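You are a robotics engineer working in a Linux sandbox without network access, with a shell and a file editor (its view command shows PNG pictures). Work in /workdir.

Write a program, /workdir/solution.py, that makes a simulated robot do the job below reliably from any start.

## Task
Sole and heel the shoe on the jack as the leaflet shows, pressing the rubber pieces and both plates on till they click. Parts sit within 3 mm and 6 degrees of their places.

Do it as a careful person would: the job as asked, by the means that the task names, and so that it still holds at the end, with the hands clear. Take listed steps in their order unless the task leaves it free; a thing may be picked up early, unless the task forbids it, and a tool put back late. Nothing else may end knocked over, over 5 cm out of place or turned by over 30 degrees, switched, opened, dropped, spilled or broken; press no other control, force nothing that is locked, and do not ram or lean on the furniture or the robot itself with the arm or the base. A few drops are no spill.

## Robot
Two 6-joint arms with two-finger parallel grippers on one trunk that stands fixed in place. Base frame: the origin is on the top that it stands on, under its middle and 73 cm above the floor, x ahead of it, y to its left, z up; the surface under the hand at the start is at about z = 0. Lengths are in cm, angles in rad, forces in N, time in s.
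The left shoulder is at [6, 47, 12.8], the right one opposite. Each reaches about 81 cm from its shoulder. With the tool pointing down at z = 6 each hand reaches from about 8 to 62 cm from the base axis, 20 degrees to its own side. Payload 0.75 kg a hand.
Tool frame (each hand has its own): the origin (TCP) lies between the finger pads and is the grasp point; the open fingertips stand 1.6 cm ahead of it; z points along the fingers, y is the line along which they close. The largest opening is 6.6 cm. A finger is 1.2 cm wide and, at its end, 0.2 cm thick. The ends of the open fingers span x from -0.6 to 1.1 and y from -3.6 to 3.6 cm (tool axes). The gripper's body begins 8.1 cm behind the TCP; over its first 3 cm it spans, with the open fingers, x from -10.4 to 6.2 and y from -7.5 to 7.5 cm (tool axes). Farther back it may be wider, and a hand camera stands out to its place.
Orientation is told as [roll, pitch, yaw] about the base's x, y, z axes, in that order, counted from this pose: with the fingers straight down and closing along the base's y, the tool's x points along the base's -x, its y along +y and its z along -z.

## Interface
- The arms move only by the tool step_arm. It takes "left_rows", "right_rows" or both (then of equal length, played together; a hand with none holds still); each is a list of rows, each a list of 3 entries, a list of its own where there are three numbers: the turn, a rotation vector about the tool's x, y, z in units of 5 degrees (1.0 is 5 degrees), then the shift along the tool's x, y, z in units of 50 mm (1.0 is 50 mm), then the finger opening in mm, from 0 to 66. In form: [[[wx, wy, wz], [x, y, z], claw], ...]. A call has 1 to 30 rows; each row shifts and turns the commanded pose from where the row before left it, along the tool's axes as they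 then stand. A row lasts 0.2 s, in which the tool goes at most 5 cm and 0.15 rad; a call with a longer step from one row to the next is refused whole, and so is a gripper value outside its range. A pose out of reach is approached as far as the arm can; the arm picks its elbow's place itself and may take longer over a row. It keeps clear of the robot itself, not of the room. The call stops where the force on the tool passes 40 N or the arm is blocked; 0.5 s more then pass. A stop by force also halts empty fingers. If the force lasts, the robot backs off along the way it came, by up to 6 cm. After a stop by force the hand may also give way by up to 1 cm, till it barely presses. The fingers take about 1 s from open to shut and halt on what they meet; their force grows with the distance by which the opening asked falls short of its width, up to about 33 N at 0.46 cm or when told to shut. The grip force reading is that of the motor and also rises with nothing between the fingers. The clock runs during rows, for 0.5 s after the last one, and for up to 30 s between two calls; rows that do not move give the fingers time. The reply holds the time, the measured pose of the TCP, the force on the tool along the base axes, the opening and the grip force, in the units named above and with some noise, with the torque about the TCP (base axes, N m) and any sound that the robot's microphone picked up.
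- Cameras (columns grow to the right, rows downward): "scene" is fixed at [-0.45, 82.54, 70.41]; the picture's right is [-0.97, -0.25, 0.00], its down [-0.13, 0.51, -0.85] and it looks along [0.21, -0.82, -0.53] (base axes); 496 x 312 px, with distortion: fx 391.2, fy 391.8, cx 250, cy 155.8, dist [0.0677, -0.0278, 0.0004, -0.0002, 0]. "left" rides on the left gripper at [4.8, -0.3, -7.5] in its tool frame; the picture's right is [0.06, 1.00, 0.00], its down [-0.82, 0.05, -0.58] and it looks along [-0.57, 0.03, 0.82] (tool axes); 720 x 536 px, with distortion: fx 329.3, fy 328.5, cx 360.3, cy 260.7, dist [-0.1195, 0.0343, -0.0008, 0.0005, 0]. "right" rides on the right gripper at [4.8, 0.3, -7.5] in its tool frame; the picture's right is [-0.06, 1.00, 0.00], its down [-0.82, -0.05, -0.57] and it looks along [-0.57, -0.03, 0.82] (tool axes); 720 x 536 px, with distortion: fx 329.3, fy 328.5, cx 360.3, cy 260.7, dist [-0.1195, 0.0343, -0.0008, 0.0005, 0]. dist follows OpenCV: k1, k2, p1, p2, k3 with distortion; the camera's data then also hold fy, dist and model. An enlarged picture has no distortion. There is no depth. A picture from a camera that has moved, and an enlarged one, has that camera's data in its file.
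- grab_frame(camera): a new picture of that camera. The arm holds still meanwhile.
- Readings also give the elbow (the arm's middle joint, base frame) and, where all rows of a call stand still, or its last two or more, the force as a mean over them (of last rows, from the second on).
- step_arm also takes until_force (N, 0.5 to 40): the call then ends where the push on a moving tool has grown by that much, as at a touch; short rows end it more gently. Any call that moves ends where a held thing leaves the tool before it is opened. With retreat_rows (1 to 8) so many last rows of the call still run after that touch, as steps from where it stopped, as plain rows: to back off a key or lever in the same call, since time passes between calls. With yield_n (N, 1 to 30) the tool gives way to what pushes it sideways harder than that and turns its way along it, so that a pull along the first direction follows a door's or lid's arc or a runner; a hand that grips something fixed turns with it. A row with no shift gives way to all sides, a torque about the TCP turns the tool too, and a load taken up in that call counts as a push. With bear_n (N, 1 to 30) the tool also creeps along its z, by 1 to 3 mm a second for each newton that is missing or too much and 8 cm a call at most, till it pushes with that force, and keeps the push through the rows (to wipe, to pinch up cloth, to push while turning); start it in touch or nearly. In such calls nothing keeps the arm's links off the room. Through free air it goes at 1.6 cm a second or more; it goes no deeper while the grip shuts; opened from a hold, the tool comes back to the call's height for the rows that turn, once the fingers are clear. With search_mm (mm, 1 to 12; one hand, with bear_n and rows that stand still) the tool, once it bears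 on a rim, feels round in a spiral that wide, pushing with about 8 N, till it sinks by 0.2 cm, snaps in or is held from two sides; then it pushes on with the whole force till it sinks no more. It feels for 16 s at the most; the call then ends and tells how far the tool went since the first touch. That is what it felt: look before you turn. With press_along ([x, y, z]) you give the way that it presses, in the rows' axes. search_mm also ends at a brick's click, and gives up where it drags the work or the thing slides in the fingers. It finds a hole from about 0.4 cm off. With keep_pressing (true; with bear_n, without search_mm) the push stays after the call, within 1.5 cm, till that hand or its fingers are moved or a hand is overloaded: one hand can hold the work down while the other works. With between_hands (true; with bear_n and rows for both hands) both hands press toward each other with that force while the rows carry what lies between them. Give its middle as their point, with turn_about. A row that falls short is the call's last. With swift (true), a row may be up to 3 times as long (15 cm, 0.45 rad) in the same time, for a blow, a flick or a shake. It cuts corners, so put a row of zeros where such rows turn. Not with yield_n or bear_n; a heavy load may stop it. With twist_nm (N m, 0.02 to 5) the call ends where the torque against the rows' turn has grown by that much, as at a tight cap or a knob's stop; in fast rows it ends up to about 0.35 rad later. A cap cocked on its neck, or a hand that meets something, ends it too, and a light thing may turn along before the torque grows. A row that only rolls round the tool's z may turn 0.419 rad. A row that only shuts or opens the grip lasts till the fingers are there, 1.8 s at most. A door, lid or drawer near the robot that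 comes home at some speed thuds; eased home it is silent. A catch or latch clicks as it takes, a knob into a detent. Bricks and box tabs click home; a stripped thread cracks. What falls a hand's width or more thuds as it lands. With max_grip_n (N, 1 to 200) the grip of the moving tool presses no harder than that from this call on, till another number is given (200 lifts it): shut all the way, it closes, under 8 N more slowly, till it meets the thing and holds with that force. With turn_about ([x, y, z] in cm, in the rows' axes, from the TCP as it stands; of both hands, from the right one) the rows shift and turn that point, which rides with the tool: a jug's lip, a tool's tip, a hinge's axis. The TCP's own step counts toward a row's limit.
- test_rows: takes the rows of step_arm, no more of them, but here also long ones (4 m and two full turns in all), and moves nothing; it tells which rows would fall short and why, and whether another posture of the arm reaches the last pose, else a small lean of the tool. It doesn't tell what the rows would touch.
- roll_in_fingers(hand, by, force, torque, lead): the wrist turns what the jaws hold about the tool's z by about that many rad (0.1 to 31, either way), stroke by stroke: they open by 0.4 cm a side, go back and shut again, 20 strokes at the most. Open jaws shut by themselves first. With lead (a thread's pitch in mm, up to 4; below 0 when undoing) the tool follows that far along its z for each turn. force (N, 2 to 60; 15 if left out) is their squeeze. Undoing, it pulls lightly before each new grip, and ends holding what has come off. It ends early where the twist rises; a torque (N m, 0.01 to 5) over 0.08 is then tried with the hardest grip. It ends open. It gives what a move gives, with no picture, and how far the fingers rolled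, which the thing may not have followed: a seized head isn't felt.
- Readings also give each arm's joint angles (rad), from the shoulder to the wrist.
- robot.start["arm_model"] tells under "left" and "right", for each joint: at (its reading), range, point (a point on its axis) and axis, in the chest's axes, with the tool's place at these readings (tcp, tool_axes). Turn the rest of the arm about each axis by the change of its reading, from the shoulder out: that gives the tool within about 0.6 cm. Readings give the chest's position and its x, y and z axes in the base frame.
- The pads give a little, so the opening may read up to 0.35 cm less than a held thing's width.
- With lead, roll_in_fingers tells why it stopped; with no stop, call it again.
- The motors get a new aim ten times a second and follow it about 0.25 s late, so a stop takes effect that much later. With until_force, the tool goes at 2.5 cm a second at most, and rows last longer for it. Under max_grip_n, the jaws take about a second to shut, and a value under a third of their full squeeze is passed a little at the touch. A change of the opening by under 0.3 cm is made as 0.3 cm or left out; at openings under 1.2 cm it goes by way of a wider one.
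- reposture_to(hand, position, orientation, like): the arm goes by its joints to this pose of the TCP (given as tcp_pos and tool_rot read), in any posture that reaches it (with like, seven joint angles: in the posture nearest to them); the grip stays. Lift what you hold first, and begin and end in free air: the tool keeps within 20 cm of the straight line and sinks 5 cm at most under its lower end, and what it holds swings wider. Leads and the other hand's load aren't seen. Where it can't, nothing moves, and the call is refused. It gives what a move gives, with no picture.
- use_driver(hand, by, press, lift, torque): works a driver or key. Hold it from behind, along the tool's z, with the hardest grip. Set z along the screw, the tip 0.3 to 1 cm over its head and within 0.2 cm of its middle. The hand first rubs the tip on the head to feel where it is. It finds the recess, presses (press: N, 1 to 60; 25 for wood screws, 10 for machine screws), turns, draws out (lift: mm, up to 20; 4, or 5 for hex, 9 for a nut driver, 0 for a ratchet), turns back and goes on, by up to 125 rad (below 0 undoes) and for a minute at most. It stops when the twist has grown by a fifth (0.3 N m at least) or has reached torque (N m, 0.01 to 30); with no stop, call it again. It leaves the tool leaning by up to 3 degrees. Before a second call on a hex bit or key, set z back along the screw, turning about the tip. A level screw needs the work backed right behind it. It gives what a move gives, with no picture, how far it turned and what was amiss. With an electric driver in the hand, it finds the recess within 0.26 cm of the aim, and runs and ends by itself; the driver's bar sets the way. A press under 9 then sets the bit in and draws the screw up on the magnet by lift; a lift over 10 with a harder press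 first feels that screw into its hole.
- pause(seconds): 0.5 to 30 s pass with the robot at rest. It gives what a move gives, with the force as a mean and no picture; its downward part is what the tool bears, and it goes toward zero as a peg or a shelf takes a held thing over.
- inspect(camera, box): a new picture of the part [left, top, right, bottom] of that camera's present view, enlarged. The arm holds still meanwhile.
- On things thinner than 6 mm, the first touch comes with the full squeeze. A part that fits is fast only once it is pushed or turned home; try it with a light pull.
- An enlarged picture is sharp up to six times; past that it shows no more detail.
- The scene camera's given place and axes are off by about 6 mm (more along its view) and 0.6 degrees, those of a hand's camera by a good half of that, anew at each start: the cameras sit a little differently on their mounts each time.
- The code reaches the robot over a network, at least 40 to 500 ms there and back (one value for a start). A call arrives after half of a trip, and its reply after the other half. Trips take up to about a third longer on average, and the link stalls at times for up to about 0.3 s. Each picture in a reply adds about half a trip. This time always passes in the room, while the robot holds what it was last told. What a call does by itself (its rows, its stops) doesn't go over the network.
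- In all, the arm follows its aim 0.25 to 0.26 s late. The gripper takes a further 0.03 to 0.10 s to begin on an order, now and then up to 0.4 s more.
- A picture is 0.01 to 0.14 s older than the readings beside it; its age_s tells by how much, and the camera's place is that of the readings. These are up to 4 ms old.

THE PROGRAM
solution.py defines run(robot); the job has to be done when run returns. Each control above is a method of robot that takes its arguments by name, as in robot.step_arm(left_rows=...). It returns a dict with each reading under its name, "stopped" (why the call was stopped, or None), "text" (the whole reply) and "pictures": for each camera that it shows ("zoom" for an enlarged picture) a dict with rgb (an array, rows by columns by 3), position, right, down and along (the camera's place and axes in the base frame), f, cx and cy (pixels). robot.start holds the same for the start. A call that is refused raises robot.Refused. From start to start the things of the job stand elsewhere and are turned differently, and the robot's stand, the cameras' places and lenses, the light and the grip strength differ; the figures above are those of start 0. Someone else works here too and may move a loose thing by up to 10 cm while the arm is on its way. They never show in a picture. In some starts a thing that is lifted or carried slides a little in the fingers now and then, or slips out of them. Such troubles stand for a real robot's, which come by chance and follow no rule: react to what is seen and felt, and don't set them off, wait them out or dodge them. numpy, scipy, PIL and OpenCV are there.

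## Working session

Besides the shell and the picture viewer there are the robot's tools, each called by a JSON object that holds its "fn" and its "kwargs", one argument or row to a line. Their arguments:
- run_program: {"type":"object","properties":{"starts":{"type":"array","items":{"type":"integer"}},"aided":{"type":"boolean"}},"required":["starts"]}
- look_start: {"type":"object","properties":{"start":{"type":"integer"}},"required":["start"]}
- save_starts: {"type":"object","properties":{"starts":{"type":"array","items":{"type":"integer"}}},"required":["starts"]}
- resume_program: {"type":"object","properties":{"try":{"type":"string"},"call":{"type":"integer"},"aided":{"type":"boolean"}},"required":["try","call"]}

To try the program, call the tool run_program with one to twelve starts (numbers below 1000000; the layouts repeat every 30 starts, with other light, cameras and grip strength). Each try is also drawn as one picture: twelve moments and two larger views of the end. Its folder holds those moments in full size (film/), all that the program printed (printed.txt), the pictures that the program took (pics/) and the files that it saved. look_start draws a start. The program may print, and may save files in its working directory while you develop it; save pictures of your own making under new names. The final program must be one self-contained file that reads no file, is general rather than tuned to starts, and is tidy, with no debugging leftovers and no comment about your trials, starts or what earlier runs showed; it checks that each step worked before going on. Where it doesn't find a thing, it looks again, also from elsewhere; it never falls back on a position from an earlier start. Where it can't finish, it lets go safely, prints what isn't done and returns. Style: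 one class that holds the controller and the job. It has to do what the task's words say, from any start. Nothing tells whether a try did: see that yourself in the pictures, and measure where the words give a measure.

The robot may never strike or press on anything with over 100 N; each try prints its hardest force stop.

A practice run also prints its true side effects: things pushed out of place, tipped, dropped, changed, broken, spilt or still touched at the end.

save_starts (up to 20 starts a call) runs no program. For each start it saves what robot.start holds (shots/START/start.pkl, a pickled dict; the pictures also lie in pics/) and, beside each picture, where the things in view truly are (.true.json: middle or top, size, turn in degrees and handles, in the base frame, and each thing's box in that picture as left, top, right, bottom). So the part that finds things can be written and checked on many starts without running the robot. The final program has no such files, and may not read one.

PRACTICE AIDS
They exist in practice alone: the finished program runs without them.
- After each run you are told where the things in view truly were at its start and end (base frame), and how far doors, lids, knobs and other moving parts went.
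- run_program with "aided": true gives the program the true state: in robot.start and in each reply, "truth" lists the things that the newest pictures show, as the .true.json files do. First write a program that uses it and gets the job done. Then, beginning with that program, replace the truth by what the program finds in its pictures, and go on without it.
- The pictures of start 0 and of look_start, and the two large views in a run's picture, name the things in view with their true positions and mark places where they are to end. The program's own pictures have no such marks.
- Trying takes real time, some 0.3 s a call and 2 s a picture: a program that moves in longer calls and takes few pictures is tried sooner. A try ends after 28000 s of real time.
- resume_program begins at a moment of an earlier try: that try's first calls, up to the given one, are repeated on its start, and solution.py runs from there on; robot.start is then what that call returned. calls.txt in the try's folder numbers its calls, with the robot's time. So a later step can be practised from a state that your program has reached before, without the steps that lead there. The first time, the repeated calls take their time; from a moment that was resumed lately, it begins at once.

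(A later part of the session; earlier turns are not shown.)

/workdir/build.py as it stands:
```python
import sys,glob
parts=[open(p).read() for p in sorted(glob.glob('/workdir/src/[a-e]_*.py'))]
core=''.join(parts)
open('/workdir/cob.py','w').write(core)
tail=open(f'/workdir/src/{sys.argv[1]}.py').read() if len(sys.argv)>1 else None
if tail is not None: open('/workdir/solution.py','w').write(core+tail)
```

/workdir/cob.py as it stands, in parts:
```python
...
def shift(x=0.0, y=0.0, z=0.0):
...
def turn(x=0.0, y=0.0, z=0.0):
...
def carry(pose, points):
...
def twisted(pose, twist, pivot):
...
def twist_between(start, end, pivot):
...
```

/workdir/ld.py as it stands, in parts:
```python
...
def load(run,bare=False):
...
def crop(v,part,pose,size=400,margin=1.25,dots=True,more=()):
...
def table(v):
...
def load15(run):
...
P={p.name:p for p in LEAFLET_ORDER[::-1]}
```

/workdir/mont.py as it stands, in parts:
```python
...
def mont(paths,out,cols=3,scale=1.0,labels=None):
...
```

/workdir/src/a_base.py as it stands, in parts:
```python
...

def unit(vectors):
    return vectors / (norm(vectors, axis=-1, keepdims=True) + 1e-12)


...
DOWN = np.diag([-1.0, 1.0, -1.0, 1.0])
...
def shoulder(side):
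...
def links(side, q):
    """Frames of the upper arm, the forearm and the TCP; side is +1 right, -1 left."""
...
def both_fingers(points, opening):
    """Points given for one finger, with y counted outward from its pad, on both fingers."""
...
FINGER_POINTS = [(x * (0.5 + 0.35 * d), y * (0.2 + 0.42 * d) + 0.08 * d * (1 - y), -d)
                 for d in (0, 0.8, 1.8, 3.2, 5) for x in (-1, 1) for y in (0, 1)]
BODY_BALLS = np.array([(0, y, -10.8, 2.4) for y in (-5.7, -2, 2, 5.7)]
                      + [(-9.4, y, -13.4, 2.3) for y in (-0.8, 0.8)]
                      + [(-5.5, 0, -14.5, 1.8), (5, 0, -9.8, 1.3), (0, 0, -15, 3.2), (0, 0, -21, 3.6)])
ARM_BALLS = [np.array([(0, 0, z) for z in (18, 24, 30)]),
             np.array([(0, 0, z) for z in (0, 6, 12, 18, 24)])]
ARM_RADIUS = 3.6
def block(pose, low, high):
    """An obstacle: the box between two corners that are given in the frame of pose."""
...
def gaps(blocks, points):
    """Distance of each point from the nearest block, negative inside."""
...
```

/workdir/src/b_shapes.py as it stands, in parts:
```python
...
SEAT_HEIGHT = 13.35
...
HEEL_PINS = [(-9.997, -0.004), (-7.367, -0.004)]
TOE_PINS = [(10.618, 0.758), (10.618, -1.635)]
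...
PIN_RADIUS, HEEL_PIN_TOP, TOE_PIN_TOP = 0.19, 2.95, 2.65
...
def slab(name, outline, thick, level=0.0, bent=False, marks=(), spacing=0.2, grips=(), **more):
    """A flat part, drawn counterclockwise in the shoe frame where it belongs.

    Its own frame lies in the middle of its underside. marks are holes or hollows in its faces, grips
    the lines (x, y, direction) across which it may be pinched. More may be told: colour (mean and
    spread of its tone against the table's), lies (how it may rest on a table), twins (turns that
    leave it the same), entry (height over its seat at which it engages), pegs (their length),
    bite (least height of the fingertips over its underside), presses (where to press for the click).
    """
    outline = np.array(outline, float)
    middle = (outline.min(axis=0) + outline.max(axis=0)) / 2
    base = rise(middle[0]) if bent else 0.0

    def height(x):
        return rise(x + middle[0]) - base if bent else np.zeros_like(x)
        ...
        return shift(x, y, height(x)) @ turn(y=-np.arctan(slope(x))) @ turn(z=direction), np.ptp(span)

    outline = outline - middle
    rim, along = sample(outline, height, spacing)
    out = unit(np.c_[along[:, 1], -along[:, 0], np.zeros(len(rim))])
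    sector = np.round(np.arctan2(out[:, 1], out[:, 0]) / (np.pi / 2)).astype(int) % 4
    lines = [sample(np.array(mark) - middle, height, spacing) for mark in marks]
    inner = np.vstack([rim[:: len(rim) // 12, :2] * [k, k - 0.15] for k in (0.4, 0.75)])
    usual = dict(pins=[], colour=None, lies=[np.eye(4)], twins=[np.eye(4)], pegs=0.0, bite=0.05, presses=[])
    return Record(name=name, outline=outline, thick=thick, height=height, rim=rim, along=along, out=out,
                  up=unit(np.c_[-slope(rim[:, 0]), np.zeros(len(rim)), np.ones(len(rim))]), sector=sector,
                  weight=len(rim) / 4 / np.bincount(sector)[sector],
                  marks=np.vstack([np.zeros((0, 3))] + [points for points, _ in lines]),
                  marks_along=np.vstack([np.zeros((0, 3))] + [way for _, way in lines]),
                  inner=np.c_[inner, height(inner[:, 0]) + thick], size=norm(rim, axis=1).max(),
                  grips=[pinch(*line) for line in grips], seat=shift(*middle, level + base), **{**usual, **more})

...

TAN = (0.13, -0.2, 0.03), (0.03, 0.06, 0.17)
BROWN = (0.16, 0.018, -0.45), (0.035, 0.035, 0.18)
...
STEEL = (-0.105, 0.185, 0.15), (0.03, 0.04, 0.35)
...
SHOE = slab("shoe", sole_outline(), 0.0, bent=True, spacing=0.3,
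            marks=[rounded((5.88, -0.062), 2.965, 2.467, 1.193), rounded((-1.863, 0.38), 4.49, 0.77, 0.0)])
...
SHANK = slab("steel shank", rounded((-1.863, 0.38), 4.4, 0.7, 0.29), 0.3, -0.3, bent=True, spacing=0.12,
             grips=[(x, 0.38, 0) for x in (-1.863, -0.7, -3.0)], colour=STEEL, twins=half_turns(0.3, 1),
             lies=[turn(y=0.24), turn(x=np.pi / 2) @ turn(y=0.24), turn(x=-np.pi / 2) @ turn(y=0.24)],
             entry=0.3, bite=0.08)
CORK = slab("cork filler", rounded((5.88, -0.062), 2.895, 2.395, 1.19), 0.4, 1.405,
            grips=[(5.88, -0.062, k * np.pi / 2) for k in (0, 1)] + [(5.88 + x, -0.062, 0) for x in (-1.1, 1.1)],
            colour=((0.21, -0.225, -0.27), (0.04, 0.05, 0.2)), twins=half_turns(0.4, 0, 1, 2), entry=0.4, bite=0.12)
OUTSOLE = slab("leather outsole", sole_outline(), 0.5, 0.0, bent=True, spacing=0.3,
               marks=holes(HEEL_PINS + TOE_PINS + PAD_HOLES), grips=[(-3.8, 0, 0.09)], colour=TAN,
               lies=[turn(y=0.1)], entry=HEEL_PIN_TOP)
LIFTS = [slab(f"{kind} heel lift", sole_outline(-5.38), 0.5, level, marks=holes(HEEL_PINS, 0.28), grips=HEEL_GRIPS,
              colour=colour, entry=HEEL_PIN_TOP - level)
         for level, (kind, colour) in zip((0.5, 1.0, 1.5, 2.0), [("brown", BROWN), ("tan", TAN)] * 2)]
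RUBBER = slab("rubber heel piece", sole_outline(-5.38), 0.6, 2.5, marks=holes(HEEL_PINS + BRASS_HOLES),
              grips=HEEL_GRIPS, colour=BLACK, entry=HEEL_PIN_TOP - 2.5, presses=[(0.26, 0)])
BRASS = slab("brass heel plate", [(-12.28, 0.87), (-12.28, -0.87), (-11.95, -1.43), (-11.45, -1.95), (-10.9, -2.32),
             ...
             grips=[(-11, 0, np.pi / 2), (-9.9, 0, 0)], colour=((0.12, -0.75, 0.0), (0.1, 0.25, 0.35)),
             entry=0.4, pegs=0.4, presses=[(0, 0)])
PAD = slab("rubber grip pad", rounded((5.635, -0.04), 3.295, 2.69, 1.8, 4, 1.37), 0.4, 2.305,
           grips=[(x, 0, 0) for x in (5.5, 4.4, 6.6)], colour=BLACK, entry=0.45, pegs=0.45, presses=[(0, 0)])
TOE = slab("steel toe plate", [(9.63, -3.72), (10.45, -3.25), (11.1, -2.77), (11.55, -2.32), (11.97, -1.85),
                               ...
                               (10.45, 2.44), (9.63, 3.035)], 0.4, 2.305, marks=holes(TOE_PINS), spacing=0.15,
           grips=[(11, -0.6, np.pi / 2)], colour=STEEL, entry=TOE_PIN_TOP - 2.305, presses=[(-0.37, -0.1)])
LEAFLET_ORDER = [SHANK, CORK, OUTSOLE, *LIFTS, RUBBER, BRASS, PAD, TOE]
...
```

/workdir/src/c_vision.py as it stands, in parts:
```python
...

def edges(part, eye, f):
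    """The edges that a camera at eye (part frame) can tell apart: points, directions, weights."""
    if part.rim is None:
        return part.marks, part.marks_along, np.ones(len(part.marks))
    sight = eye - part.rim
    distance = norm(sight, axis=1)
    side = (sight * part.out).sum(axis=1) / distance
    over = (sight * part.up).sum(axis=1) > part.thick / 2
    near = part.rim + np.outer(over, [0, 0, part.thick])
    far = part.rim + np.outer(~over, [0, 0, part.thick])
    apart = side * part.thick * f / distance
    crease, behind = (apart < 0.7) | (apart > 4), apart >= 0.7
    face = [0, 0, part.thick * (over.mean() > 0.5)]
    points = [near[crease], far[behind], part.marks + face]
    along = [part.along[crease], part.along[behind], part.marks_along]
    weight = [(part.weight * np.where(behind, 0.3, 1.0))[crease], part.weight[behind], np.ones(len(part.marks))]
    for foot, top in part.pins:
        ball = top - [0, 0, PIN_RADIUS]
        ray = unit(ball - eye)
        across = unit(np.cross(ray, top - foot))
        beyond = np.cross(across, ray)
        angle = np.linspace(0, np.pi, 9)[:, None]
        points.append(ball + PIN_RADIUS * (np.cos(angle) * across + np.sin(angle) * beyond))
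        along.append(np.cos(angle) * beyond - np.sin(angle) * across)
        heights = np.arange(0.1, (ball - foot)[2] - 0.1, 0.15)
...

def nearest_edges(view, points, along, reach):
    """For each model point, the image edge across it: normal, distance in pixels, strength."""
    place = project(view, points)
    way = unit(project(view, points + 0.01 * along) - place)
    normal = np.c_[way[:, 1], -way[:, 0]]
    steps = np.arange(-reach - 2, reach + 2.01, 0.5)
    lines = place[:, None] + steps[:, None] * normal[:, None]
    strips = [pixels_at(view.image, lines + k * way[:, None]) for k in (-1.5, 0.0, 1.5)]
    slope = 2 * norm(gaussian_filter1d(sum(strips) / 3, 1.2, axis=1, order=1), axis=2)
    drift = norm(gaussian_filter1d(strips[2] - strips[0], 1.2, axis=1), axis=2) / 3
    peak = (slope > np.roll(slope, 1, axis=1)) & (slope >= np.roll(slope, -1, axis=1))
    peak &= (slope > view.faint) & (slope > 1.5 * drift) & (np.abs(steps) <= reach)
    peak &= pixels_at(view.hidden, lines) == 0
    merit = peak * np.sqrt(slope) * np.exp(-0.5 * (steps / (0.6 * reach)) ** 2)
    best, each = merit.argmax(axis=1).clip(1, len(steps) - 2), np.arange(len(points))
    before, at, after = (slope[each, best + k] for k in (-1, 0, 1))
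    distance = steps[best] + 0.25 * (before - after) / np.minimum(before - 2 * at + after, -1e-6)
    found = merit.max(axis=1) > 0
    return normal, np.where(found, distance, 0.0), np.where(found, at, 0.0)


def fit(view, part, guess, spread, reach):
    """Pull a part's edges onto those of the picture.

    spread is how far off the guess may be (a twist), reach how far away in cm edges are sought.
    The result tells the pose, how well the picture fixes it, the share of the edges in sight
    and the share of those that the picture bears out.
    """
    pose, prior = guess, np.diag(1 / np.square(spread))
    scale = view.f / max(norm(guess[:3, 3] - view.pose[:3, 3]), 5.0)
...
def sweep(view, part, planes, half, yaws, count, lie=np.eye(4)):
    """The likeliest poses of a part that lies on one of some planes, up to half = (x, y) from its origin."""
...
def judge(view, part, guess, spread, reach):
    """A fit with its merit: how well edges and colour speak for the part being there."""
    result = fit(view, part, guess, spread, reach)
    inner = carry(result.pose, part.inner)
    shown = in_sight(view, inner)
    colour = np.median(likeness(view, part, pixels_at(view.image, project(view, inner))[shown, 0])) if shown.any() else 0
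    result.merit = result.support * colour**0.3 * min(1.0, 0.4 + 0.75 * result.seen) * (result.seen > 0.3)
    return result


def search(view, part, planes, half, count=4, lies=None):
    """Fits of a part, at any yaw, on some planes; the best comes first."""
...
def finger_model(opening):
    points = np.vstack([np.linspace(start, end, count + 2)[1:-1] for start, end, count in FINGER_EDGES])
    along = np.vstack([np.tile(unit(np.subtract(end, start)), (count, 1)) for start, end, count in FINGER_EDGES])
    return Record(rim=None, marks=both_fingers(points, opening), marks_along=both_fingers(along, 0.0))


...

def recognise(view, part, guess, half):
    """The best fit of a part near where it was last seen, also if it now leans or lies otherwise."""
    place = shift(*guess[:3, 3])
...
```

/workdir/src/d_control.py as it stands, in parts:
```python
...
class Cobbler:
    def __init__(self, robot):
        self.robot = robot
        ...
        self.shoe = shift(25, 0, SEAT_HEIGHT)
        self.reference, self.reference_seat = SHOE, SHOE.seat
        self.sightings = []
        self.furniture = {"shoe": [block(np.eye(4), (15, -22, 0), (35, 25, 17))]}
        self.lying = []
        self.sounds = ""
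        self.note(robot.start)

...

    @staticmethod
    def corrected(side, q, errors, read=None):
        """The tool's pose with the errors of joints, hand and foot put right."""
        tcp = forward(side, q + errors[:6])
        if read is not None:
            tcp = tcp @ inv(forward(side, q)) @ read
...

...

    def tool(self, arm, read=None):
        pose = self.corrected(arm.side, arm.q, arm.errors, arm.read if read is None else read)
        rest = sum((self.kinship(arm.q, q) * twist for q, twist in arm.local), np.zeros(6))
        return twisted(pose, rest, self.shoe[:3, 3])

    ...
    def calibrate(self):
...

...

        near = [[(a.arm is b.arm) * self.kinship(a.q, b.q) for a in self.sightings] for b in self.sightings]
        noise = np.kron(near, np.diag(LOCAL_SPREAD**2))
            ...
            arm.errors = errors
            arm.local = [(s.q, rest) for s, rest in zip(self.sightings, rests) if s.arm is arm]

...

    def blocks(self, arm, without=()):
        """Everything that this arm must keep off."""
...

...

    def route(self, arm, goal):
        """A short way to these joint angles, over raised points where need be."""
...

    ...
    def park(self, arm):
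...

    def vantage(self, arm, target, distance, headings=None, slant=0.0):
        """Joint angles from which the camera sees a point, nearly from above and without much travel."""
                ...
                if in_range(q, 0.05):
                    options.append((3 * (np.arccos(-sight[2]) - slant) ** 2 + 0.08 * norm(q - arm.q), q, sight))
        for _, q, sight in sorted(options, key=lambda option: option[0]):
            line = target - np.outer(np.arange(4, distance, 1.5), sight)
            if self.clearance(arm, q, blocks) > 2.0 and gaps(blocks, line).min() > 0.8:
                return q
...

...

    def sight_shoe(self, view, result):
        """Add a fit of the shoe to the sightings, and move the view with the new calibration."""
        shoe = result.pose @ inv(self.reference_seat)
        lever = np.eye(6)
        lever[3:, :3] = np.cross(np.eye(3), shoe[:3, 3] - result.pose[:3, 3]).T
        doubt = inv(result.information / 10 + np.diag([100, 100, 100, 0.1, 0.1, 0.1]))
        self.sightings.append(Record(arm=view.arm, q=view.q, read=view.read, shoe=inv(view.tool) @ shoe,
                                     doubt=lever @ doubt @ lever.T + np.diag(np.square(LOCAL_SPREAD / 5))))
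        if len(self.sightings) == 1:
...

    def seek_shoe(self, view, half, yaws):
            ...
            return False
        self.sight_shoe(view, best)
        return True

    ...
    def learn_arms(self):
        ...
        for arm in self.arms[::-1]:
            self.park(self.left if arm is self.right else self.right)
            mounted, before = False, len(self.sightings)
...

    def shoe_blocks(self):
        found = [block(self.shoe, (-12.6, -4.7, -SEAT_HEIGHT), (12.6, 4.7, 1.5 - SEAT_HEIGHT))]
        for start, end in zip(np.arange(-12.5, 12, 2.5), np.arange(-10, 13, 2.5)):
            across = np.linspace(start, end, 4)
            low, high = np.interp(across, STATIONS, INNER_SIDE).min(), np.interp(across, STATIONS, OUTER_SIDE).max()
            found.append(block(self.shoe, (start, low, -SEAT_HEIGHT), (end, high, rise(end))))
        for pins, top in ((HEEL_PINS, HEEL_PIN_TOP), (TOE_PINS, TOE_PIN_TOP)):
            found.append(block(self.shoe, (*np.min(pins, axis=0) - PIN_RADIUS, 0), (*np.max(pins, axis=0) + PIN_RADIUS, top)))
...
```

View /workdir/v/a.png

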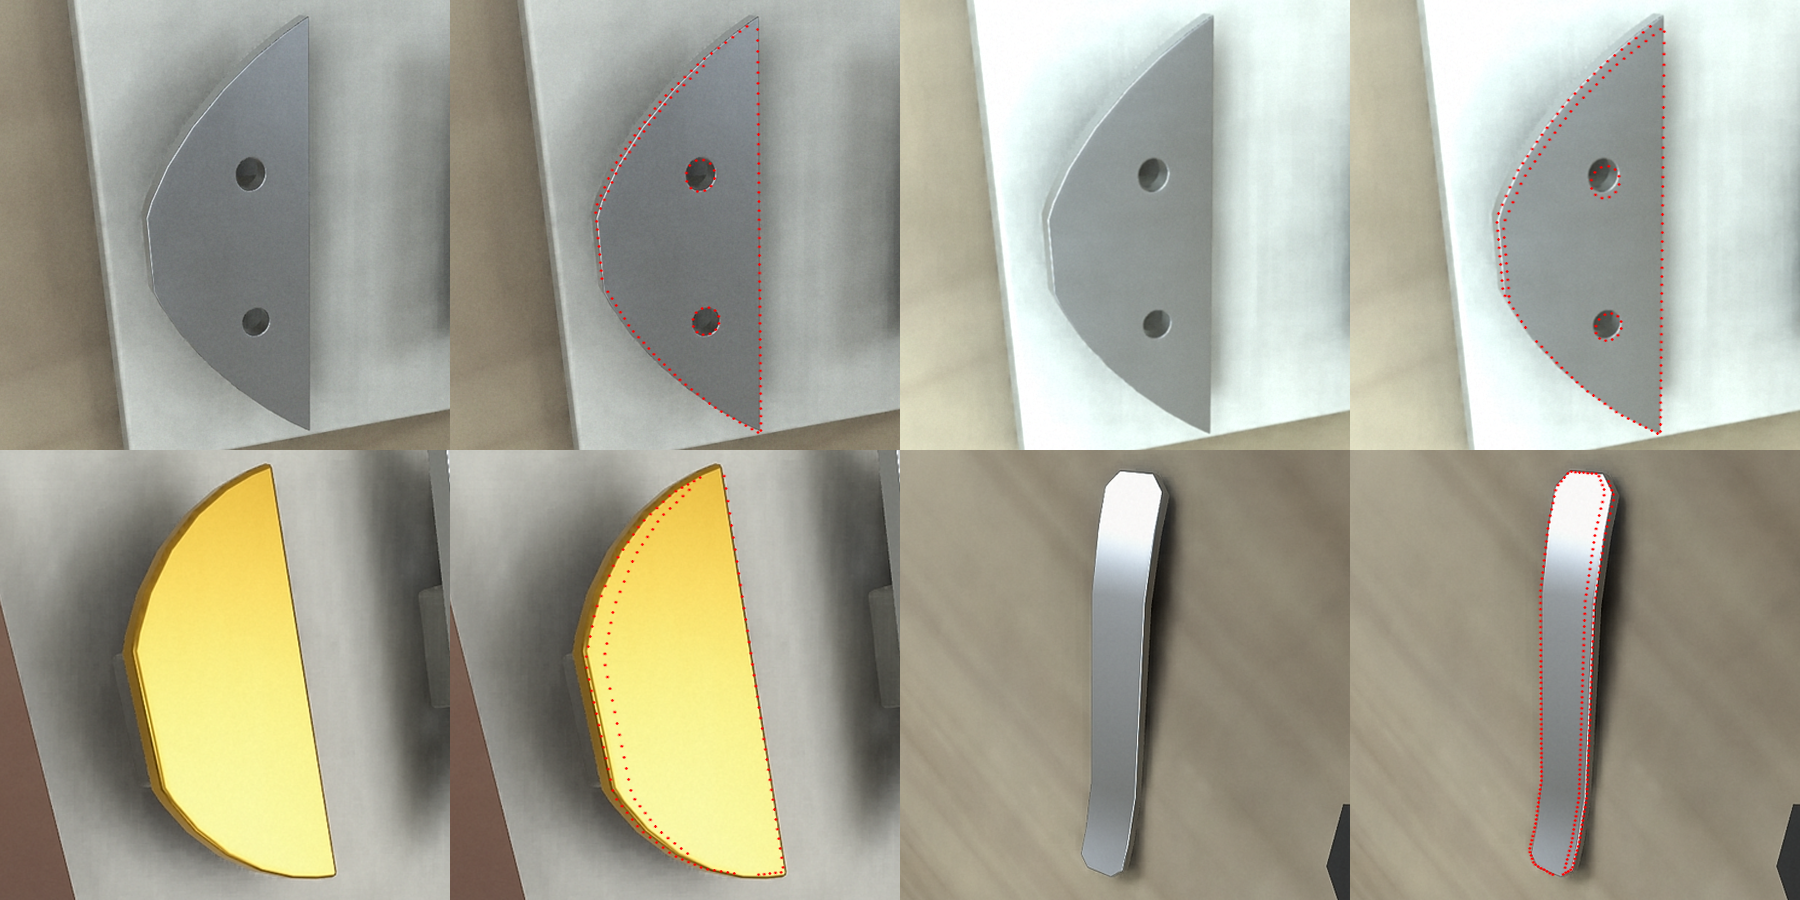

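```bash
cd /workdir; python - <<'E'
s=open('src/b_shapes.py').read()
s=s.replace("usual = dict(pins=[], colour=None,","usual = dict(pins=[], colour=None, shiny=False,")
s=s.replace("colour=STEEL,","colour=STEEL, shiny=True,").replace("             entry=0.4, pegs=0.4,","             shiny=True, entry=0.4, pegs=0.4,")
open('src/b_shapes.py','w').write(s)
s=open('src/c_vision.py').read()
s=s.replace('''    crease, behind = (apart < 0.7) | (apart > 4), apart >= 0.7
''','''    behind = apart > (4 if part.shiny else 0.7)
    crease = ~behind | (apart > 4)
''')
s=s.replace('''    weight = [(part.weight * np.where(behind, 0.3, 1.0))[crease], part.weight[behind], np.ones(len(part.marks))]
''','''    shares = (1.0, 0.4) if part.shiny else (0.3, 1.0)
    weight = [(part.weight * np.where(behind, shares[0], 1.0))[crease], shares[1] * part.weight[behind],
              np.ones(len(part.marks))]
''')
s=s.replace('''    result.merit = result.support * colour**0.3 * min(1.0, 0.4 + 0.75 * result.seen) * (result.seen > 0.3)
''','''    result.merit = result.support * colour**0.3 * min(1.0, 0.4 + 0.75 * result.seen) * (result.seen > 0.3)
''')
i=s.index('def recognise(')
s=s[:i]+'''def polish(view, part, best, spread):
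    """Jolt a fit in turn along each of its freedoms, to free it from edges that are not the part's."""
    for _ in range(4):
        middle = best.pose[:3, 3]
        ray, axes = middle - view.pose[:3, 3], best.pose[:3, :3].T
        jolts = [np.r_[0, 0, 0, way] for way in (0.1 * part.size * axes[0], 0.2 * axes[1], 0.04 * ray)]
        jolts += [np.r_[0.15 * axis, 0, 0, 0] for axis in axes[:2]]
        tried = [judge(view, part, twisted(best.pose, sign * jolt, middle), spread, 0.15 + 0.04 * part.size)
                 for jolt in jolts for sign in (1, -1)]
        before, best = best, max(tried + [best], key=lambda result: result.merit)
        if best.merit < before.merit + 0.02:
            break
    return best


def recognise(view, part, guess, half):
    """The best fit of a part near where it was last seen, also if it now leans or lies otherwise."""
    spread, place = [0.12] * 3 + [0.6] * 3, shift(*guess[:3, 3])
    guesses = [guess] + sweep(view, part, [guess], (half, half), np.arange(-0.2, 0.21, 0.08), 3)
    guesses += [pose @ turn(z=np.pi) for pose in guesses if part is PAD]
    results = [judge(view, part, pose, spread, 0.3 + 0.06 * part.size) for pose in guesses]
    leaning = [place @ turn(lean * np.cos(way), lean * np.sin(way)) for lean, step in ((0.3, 1.05), (0.65, 0.7))
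               for way in np.arange(0, 6.2, step)]
    for planes in ([place, shift(z=-1.2) @ place], leaning, None):
        best = polish(view, part, max(results, key=lambda result: result.merit), spread)
        if best.merit > 0.66 or planes is None:
            return best
        results = [best] + search(view, part, planes, (half, half), 5)


def absorb(thing, view, result):
    """Take a fit as a thing's pose, bettered by what earlier views told unless it has moved since."""
    pose, middle = result.pose, result.pose[:3, 3]
    ray = middle - view.pose[:3, 3]
    doubt = inv(result.information / 10 + np.diag([20.0] * 3 + [1.0] * 3)) + np.diag([0.012**2] * 3 + [0.0] * 3)
    doubt[3:, 3:] += np.outer(ray, ray) * (0.012 if thing.part is not SHANK else 0.02) ** 2
    if thing.pose is not None:
        earlier = min((thing.pose @ twin for twin in thing.part.twins), key=lambda other: norm(other - pose))
        miss = twist_between(pose, earlier, middle)
        both = inv(doubt + thing.doubt + np.diag([0.005**2] * 3 + [0.08**2] * 3))
        if miss @ both @ miss < 30:
            pose, doubt = twisted(pose, doubt @ both @ miss, middle), doubt - doubt @ both @ doubt
    thing.pose, thing.doubt = pose, doubt
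'''
open('src/c_vision.py','w').write(s)
E
python build.py x_collect; cat > t3.py <<'E'
from ld import *
from mont import mont
import time,sys
rng=np.random.default_rng(0);I=[];L=[];T={};Z={}
for run in sorted(glob.glob('runs/015_start*')):
    V,d=load15(run[5:]);TH={}
    for v in V:
        if v.tag in('','survey'): continue
        p=P[v.tag];t=v.true;t0=time.time()
        if len(sys.argv)>1 and sys.argv[1] not in p.name: continue
        g=shift(*d+rng.normal(0,.4,3))@shift(*t['centre'])@turn(z=np.radians(t['yaw'])+rng.normal(0,.05))@p.lies[0]
        r=recognise(v,p,g,2.5);dt=time.time()-t0
        th=TH.setdefault(p.name,Record(part=p,pose=None));two=th.pose is not None;absorb(th,v,r)
        def show(pose):
            tilt=np.degrees(np.arccos(abs(pose[2,2])));c=carry(pose,(0,0,-.385 if p is OUTSOLE else (p.thick-p.pegs)/2));return '%.0f %+.2f'%(tilt-min(t['tilt'],180-t['tilt']),c[2]-d[2]-t['centre'][2])
        T.setdefault(p.name,[]).append(('' if two else '\n   '*(len(T.get(p.name,[]))%6==0)+run[14:]+':')+'%.2f(%s)'%(r.merit,show(r.pose))+('=>'+show(th.pose)+' |' if two else ''))
        if r.merit<.66: I.append(crop(v,p,r.pose,240,1.4));L.append('%s %.2f'%(run[14:],r.merit))
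for k in T: print(k,' '.join(T[k]))
mont(I,'v/a.png',7,1,L)
E
python t3.py
```

```text
steel shank 
   11:0.76(3 -0.28) 0.93(-3 -0.53)=>-1 -0.24 | 16:0.82(-0 -0.06) 0.87(2 -0.17)=>1 -0.08 | 18:0.76(9 -0.51) 0.90(0 +0.12)=>0 +0.12 | 
   20:0.62(4 -0.98) 0.76(-4 -0.35)=>-4 -0.35 | 3:0.69(-0 -0.14) 0.50(38 +0.56)=>38 +0.56 | 36:0.76(5 -0.06) 0.71(2 -0.23)=>3 -0.01 | 
   47:0.88(-4 -0.36) 0.81(-3 -0.26)=>-3 -0.16 | 5:0.45(-77 -0.55) 0.51(-12 -0.30)=>-12 -0.30 | 8:0.56(1 -0.21) 9:0.77(-1 -0.05) 0.73(19 -0.73)=>13 -0.22 |
cork filler 
   11:0.89(1 -0.12) 0.82(2 -0.03)=>2 -0.04 | 16:0.88(2 +0.06) 0.86(1 -0.03)=>1 -0.10 | 18:0.59(0 +0.19) 0.61(1 +0.07)=>0 +0.15 | 
   20:0.91(0 +0.16) 0.73(1 +0.07)=>1 +0.07 | 3:0.78(1 +0.15) 0.74(1 +0.13)=>1 +0.29 | 36:0.76(-0 +0.17) 0.68(2 -1.20)=>2 -1.20 | 
   47:0.85(1 +0.13) 0.80(1 +0.13)=>1 +0.23 | 5:0.79(1 +0.01) 0.89(1 +0.02)=>0 -0.06 | 8:0.84(0 -0.13) 0.77(1 -0.06)=>1 +0.08 | 
   9:0.81(0 +0.05) 0.87(1 +0.02)=>0 -0.12 |
leather outsole 
   11:0.78(-0 +0.02) 0.87(-1 -0.16)=>-1 -0.09 | 16:0.70(0 +0.15) 0.85(-0 +0.12)=>0 +0.24 | 18:0.69(0 +0.17) 0.57(1 +0.20)=>0 +0.21 | 
   20:0.63(1 +0.15) 0.85(0 +0.15)=>0 +0.20 | 3:0.84(1 +0.01) 0.82(1 -0.03)=>0 +0.17 | 36:0.77(0 +0.08) 0.74(0 +0.03)=>0 +0.13 | 
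   47:0.81(-0 +0.27) 0.74(-1 +0.28)=>-0 +0.36 | 5:0.87(-0 +0.05) 0.77(-1 +0.06)=>-1 -0.02 | 8:0.74(0 -0.15) 0.83(1 +0.03)=>1 +0.16 | 
   9:0.69(0 +0.17) 0.68(0 +0.17)=>0 +0.19 |
rubber grip pad 
   11:0.80(1 -0.07) 0.78(1 -0.16)=>1 -0.07 | 18:0.24(43 -1.58) 0.19(2 -1.40)=>2 -1.40 | 20:0.47(2 +0.11) 0.43(-0 +0.05)=>0 +0.17 | 
   3:0.81(0 +0.15) 0.81(0 +0.18)=>0 +0.32 | 36:0.75(0 +0.05) 0.73(1 +0.03)=>1 +0.16 | 47:0.77(1 +0.14) 0.75(0 +0.10)=>0 +0.14 | 
   5:0.74(1 +0.04) 0.73(1 +0.06)=>1 +0.05 | 8:0.80(0 -0.03) 0.74(1 +0.02)=>1 +0.15 | 9:0.83(1 +0.01) 0.71(0 +0.01)=>0 +0.04 |
brown heel lift 
   11:0.90(1 +0.13) 0.79(0 +0.16)=>0 +0.10 | 16:0.92(1 +0.06) 0.86(0 -0.02)=>0 -0.05 | 18:0.88(1 +0.01) 0.68(0 -0.01)=>0 +0.09 | 
   20:0.91(1 -0.03) 0.75(0 -0.07)=>0 +0.07 | 3:0.90(1 +0.01) 0.71(1 -0.03)=>1 -0.02 | 36:0.90(1 +0.04) 0.83(0 -0.01)=>0 -0.03 | 
   47:0.78(0 +0.05) 0.50(0 +0.00)=>0 +0.11 | 5:0.89(0 +0.03) 0.71(0 +0.01)=>0 +0.13 | 8:0.80(0 +0.02) 0.70(0 +0.00)=>0 +0.11 | 
   9:0.91(1 +0.09) 0.82(1 +0.09)=>1 +0.11 |
rubber heel piece 
   11:0.79(0 +0.08) 0.76(0 +0.16)=>0 +0.12 | 16:0.90(0 +0.12) 0.86(0 -0.00)=>0 -0.04 | 18:0.85(1 -0.04) 0.83(1 -0.01)=>1 +0.11 | 
   20:0.87(1 +0.04) 0.84(0 +0.05)=>0 +0.15 | 3:0.81(0 -0.00) 0.86(0 +0.04)=>0 +0.03 | 36:0.88(1 +0.09) 0.83(0 +0.13)=>0 +0.18 | 
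   47:0.86(1 +0.05) 0.83(0 +0.11)=>0 +0.20 | 5:0.85(1 +0.07) 0.79(1 +0.11)=>1 +0.21 | 8:0.84(1 +0.01) 0.79(0 -0.01)=>0 +0.02 | 
   9:0.90(1 +0.04) 0.85(1 +0.03)=>1 +0.05 |
brass heel plate 
   11:0.91(5 +0.31) 0.79(2 +0.13)=>2 +0.07 | 16:0.89(5 +0.12) 0.79(1 +0.10)=>1 -0.19 | 18:0.90(5 +0.04) 0.74(3 -0.15)=>3 +0.11 | 
   20:0.91(2 +0.25) 0.77(1 -0.06)=>1 +0.20 | 3:0.91(4 +0.06) 0.82(2 -0.06)=>3 -0.10 | 36:0.86(4 +0.19) 0.65(3 +0.08)=>1 +0.19 | 
   47:0.90(15 +0.49) 0.62(2 -0.03)=>4 +0.19 | 5:0.85(5 -0.11) 0.71(4 -0.13)=>2 +0.12 | 8:0.88(6 -0.04) 0.80(3 -0.24)=>3 -0.05 | 
   9:0.84(5 +0.00) 0.76(5 -0.20)=>1 -0.03 |
steel toe plate 
   11:0.90(5 +0.27) 0.59(2 +0.32)=>2 +0.27 | 16:0.88(1 +0.22) 0.84(2 +0.06)=>2 -0.18 | 18:0.84(2 +0.08) 0.59(2 +0.26)=>2 +0.30 | 
   20:0.84(1 +0.14) 0.66(1 +0.33)=>1 +0.31 | 3:0.88(1 +0.17) 0.67(1 +0.16)=>1 +0.05 | 36:0.85(3 +0.33) 0.77(1 +0.23)=>1 +0.25 | 
   47:0.88(1 +0.27) 0.82(1 +0.12)=>0 +0.28 | 5:0.86(0 +0.12) 0.61(2 +0.29)=>2 +0.30 | 8:0.84(2 +0.15) 0.52(2 +0.25)=>1 +0.19 | 
   9:0.84(0 +0.08) 0.82(1 +0.08)=>1 +0.09 |
```

```bash
cd /workdir; python - <<'E'
s=open('src/a_base.py').read()
s=s.replace('''def unit(vectors):''','''def slant(pose):
    """Angle between a frame's z and the vertical."""
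    return np.arccos(np.clip(pose[2, 2], -1, 1))


def unit(vectors):''')
open('src/a_base.py','w').write(s)

s=open('src/b_shapes.py').read()
s=s.replace("usual = dict(pins=[], colour=None,","usual = dict(pins=[], pieces=[], colour=None,")
s=s.replace('''TAN = (0.13''','''def under(part, pose, points, margin=0.0):
    """Which of some points lie within a part's outline, seen from above."""
    outline = carry(pose, part.rim)[:, :2].astype(np.float32)
    return np.array([cv2.pointPolygonTest(outline, (float(x), float(y)), True) > -margin for x, y, _ in points], bool)


def blocks_of(part, pose, depth=0.0):
    """Boxes that enclose a part, slice by slice, and what lies so deep under it."""
    x = part.rim[:, 0]
    cuts = np.linspace(x.min(), x.max(), int(np.ptp(x) / 1.8) + 2)
    found = []
    for start, end in zip(cuts, cuts[1:]):
        low, high = part.height(np.array([start, end]))
        frame = shift(start, 0, low) @ turn(y=-np.arctan2(high - low, end - start))
        across = part.rim[(x > start - 0.1) & (x < end + 0.1), 1]
        found.append(block(pose @ frame, (0, across.min(), -depth),
                           (np.hypot(end - start, high - low), across.max(), part.thick)))
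    return found


def holds_of(part):
    """Every way to pinch a part: the tool's pose in its frame, the width there and a cost."""
    found = []
    for rank, (frame, width) in enumerate(part.grips):
        middle = frame @ shift(z=part.thick / 2)
        faces = [(middle @ turn(y=flip), width, part.thick) for flip in (0, np.pi)]
        faces += [(middle @ turn(x=roll), part.thick, width / 2) for roll in (np.pi / 2, -np.pi / 2) if width < 2]
        for (face, across, depth), side, tilt in itertools.product(faces, (0, np.pi), np.arange(-0.84, 0.85, 0.12)):
            corner = shift(-0.4 * np.tanh(tilt / 0.3), 0, part.bite - depth / 2 + 0.5 * abs(np.sin(tilt)))
            found.append(Record(tool=face @ turn(z=side) @ corner @ turn(y=tilt) @ DOWN, width=across,
                                up=face[:3, 2], cost=0.15 * rank + 1.5 * tilt**2))
    return found


TAN = (0.13''')
s=s.replace("entry=0.3, bite=0.08","entries=[0.3], bite=0.05").replace("entry=0.4, bite=0.12","entries=[0.4], bite=0.1")
s=s.replace("entry=HEEL_PIN_TOP)","entries=[HEEL_PIN_TOP, TOE_PIN_TOP - 1.805])").replace("entry=HEEL_PIN_TOP - level","entries=[HEEL_PIN_TOP - level]").replace("entry=HEEL_PIN_TOP - 2.5","entries=[HEEL_PIN_TOP - 2.5]")
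s=s.replace("entry=0.4, pegs","entries=[0.4], pegs").replace("entry=0.45,","entries=[0.45],").replace("entry=TOE_PIN_TOP - 2.305","entries=[TOE_PIN_TOP - 2.305]")
s=s.replace("entry (height over its seat at which it engages)","entries (heights over its seat at which it engages)")
s+='''

def assembly(placed):
    """The shoe with some (part, pose in the shoe frame) on it, less the edges that these cover."""
    layers = [(SHOE, SHOE.seat)] + placed
    pieces = []
    for k, (part, pose) in enumerate(layers):
        rim, marks = np.ones(len(part.rim), bool), np.ones(len(part.marks), bool)
        for later in layers[k + 1:]:
            if later[0].seat[2, 3] > pose[2, 3] - 1.6 and later[0] is not SHANK and later[0] is not CORK:
                rim &= ~under(*later, carry(pose, part.rim), 0.3)
                marks &= ~under(*later, carry(pose, part.marks), 0.1)
        if part is not SHANK and part is not CORK and rim.any():
            changes = dict(weight=part.weight * rim, marks=part.marks[marks], marks_along=part.marks_along[marks], pins=[])
            pieces.append((Record(**{**vars(part), **changes}), pose))
    pins = []
    for foot, top in (carry(SHOE.seat, pin) for pin in SHOE.pins):
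        foot[2] += sum(part.thick for part, pose in placed if under(part, pose, [foot])[0])
        if top[2] > foot[2] + 0.3:
            pins.append((foot, top))
    return Record(rim=None, marks=np.zeros((0, 3)), marks_along=np.zeros((0, 3)), pieces=pieces, pins=pins)
'''
s=s.replace("later[0].seat[2, 3] > pose[2, 3] - 1.6 and later[0] is not SHANK","later[0] is not SHANK")
open('src/b_shapes.py','w').write(s)

s=open('src/c_vision.py').read()
i=s.index('def edges(');j=s.index('def nearest_edges(')
s=s[:i]+'''def rim_edges(part, eye, f):
    """The edges of a part's rim that a camera at eye can tell apart, as (points, directions, weights)."""
    sight = eye - part.rim
    distance = norm(sight, axis=1)
    over = (sight * part.up).sum(axis=1) > part.thick / 2
    apart = (sight * part.out).sum(axis=1) / distance * part.thick * f / distance
    behind = apart > (4 if part.shiny else 0.7)
    crease = ~behind | (apart > 4)
    shares = (1.0, 0.4) if part.shiny else (0.3, 1.0)
    for shown, top, weight in ((crease, over, np.where(behind, shares[0], 1.0)), (behind, ~over, shares[1])):
        shown = shown & (part.weight > 0)
        yield (part.rim + np.outer(top, [0, 0, part.thick]))[shown], part.along[shown], (part.weight * weight)[shown]


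def pin_edges(foot, top, eye):
    ball = top - [0, 0, PIN_RADIUS]
    ray = unit(ball - eye)
    across = unit(np.cross(ray, top - foot))
    beyond = np.cross(across, ray)
    angle = np.linspace(0, np.pi, 9)[:, None]
    yield (ball + PIN_RADIUS * (np.cos(angle) * across + np.sin(angle) * beyond),
           np.cos(angle) * beyond - np.sin(angle) * across, np.ones(9))
    drops = np.outer(np.arange(0.1, (ball - foot)[2] - 0.1, 0.15), [0, 0, 1])
    for sign in (-1, 1):
        yield ball + sign * PIN_RADIUS * across - drops, unit(drops), np.ones(len(drops))


def edges(part, eye, f):
    """All edges of a model for a camera at eye (in its frame): points, directions and weights."""
    found = [(part.marks, part.marks_along, np.ones(len(part.marks)))]
    if part.rim is not None:
        found = [(part.marks + [0, 0, part.thick * (eye[2] > 0)], *found[0][1:]), *rim_edges(part, eye, f)]
    for foot, top in part.pins:
        found += pin_edges(foot, top, eye)
    for piece, pose in part.pieces:
        points, along, weight = edges(piece, carry(inv(pose), eye), f)
        found.append((carry(pose, points), along @ pose[:3, :3].T, weight))
    return [np.concatenate(column) for column in zip(*found)]


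'''+s[j:]
s=s.replace("return Record(rim=None, marks=both_fingers(points, opening), marks_along=both_fingers(along, 0.0))","return Record(rim=None, pins=[], pieces=[], marks=both_fingers(points, opening), marks_along=both_fingers(along, 0))")
s=s.replace('''def fit(view, part, guess, spread, reach):''','''def fit(view, part, guess, spread, reach, distance=None):''').replace('''def fit(view, part, guess, spread, reach, distance=None):''','''def fit(view, part, guess, spread, reach):''')
s=s.replace('''        both = inv(doubt + thing.doubt + np.diag([0.005**2] * 3 + [0.08**2] * 3))''','''        moved = min(norm(view.q - thing.view.q), 2.0) if view.arm is thing.view.arm else 2.0
        both = inv(doubt + thing.doubt + np.diag([(0.002 + 0.003 * moved) ** 2] * 3 + [(0.015 + 0.12 * moved) ** 2] * 3))''')
s=s.replace("    if thing.pose is not None:\n        earlier","    if thing.view is not None:\n        earlier")
s=s.replace("    thing.pose, thing.doubt = pose, doubt\n","    thing.pose, thing.doubt, thing.view = pose, doubt, view\n")
open('src/c_vision.py','w').write(s)

s=open('src/d_control.py').read()
s=s.replace('''        self.reference, self.reference_seat = SHOE, SHOE.seat
        self.sightings = []
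''','''        self.assembly = assembly([])
        self.sightings = []
        self.load = 0
''')
s=s.replace('''        self.furniture = {"shoe": [block(np.eye(4), (15, -22, 0), (35, 25, 17))]}
        self.lying = []
''','''        self.furniture = {"shoe": [block(np.eye(4), (15, -22, 0), (35, 25, 17))],
                          "leaflet": [block(np.eye(4), (46, -60, 0), (75, 12, 27))]}
        self.things = [Record(part=part, holds=holds_of(part), pose=None, view=None, done=False) for part in LEAFLET_ORDER]
        self.hints, self.boards, self.surveyed = [], [], []
''')
s=s.replace('''    @staticmethod
    def kinship(q, other):
        return np.exp(-norm((q - other) * [2.0, 1.5, 1.0, 1.0, 1.0, 0.7]))
''','''    @staticmethod
    def kinship(q, load, sighting):
        """How much of its leftover error a sighting shares with the arm at these joint angles."""
        return np.exp(-norm((q - sighting.q) * [2.0, 1.5, 1.0, 1.0, 1.0, 0.7])) * (1 if load == sighting.load else 0.7)
''')
s=s.replace("self.kinship(arm.q, q) * twist for q, twist in arm.local","self.kinship(arm.q, self.load, sighting) * twist for sighting, twist in arm.local")
s=s.replace("self.kinship(a.q, b.q) for a","self.kinship(a.q, a.load, b) for a").replace("arm.local = [(s.q, rest) for","arm.local = [(s, rest) for")
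i=s.index('    def blocks(');j=s.index('    def route(')
s=s[:i]+'''    def blocks(self, arm, but=None):
        """Everything that this arm must keep off, but for one thing."""
        other = self.other(arm)
        upper, fore, tcp = links(other.side, other.q + other.errors[:6])
        found = [block(np.eye(4), (-60, -120, -50), (120, 120, 0)),
                 block(upper, (-4, -5, 0), (7, 5, 33)), block(fore, (-4, -5, 0), (4, 5, 33)),
                 block(tcp, (-12, -8, -23), (7, 8, 2))]
        return found + self.standing(but)

    def standing(self, but=None):
        """What stands and lies on the table."""
        found = [block(np.eye(4), (-20, -5.5, 0), (5.5, 5.5, 80))]
        for side in (-1, 1):
            foot = shift(*shoulder(side)[:2])
            found += [block(foot, (-20, -9.5, 0), (9.5, 9.5, 2)), block(foot, (-6, -6, 0), (6, 6, 16))]
        for more in self.furniture.values():
            found += more
        for thing in self.things:
            if thing.pose is not None and thing is not but:
                found += blocks_of(thing.part, thing.pose)
        return found

    def other(self, arm):
        return self.left if arm is self.right else self.right

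    def clearance(self, arm, q, blocks, opening=None, held=None, slack=0.0):
        """The least distance between the arm, with what it holds, and these blocks or itself.

        The fingers and the held part may come nearer than the rest by slack.
        """
        upper, fore, _ = links(arm.side, q + arm.errors[:6])
        points = [BODY_BALLS[:, :3], both_fingers(FINGER_POINTS, arm.gap if opening is None else opening)]
        if held is not None:
            points.append(carry(held.pose, held.part.rim[::6]))
        points = carry(self.corrected(arm.side, q, arm.errors), np.vstack(points))
        room = gaps(blocks + [block(upper, (-2.5, -3.5, 0), (2.5, 3.5, 30))], points) + slack
        room[:len(BODY_BALLS)] -= BODY_BALLS[:, 3] + slack
        limbs = gaps(blocks, np.vstack([carry(upper, ARM_BALLS[0]), carry(fore, ARM_BALLS[1])])) - ARM_RADIUS
        return min(room.min(), limbs.min())

'''+s[j:]
s=s.replace("self.park(self.left if arm is self.right else self.right)","self.park(self.other(arm))")
s=s.replace('''    def sight_shoe(self, view, result):
        """Add a fit of the shoe to the sightings, and move the view with the new calibration."""
        shoe = result.pose @ inv(self.reference_seat)
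''','''    def sight_shoe(self, view, result, shoe):
        """Add a fit of the shoe to the sightings, and move the view with the new calibration."""
''')
s=s.replace("Record(arm=view.arm, q=view.q, read=view.read, shoe=inv(view.tool) @ shoe,\n                                     doubt=","Record(arm=view.arm, q=view.q, read=view.read, load=self.load, shoe=inv(view.tool) @ shoe,\n                                     doubt=")
s=s.replace("self.sight_shoe(view, best)","self.sight_shoe(view, best, best.pose @ inv(SHOE.seat))")
i=s.index('    def shoe_blocks(')
s=s[:i]+'''    def shoe_blocks(self):
        found = [block(self.shoe, (-12.6, -4.7, -SEAT_HEIGHT), (12.6, 4.7, 1.5 - SEAT_HEIGHT)),
                 block(self.shoe, (-11, -3, -SEAT_HEIGHT), (11, 3, -3))] + blocks_of(SHOE, self.shoe @ SHOE.seat, 7.5)
        for pins, top in ((HEEL_PINS, HEEL_PIN_TOP), (TOE_PINS, TOE_PIN_TOP)):
            found.append(block(self.shoe, (*np.min(pins, axis=0) - PIN_RADIUS, 0), (*np.max(pins, axis=0) + PIN_RADIUS, top)))
        return found
'''
s=s.replace("def vantage(self, arm, target, distance, headings=None, slant=0.0):","def vantage(self, arm, target, distance, headings=None, aslant=0.0):").replace("(np.arccos(-sight[2]) - slant)","(np.arccos(-sight[2]) - aslant)")
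s=s.replace("gaps(blocks, line).min() > 0.8","gaps(blocks, line).min() > 0.5")
open('src/d_control.py','w').write(s)
E
python - <<'E'
import json,glob,numpy as np
for s in range(0,30):
    L=[t for f in glob.glob(f'/workdir/shots/{s}/pics/*.true.json') for t in json.load(open(f))['things'] if t['name']=='leaflet']
    print(s,(L[0]['centre'][:2],L[0]['yaw']) if L else None,end='; ')
E
```

```text
0 ([57.0, -24.6], -93.0); 1 ([54.0, -11.6], -79.0); 2 ([56.0, -33.8], -100.0); 3 ([52.7, -13.8], -95.0); 4 ([49.3, -14.8], -99.0); 5 ([61.5, -14.6], -93.0); 6 ([55.0, -15.0], -101.0); 7 ([50.8, -30.6], -90.0); 8 ([61.9, -26.9], -91.0); 9 ([61.0, -20.6], -89.0); 10 ([51.7, -21.3], -93.0); 11 ([53.5, -31.8], -87.0); 12 ([60.6, -22.6], -88.0); 13 ([48.3, -21.5], -105.0); 14 ([54.8, -30.5], -81.0); 15 None; 16 None; 17 ([50.0, -25.8], -95.0); 18 ([62.1, -23.1], -93.0); 19 ([53.7, -32.5], -105.0); 20 ([59.2, -15.4], -83.0); 21 ([53.7, -37.5], -87.0); 22 ([60.4, -22.1], -86.0); 23 ([49.0, -29.0], -90.0); 24 None; 25 None; 26 ([52.0, -20.8], -93.0); 27 None; 28 ([58.3, -11.0], -84.0); 29 ([58.7, -24.2], -84.0); 
```

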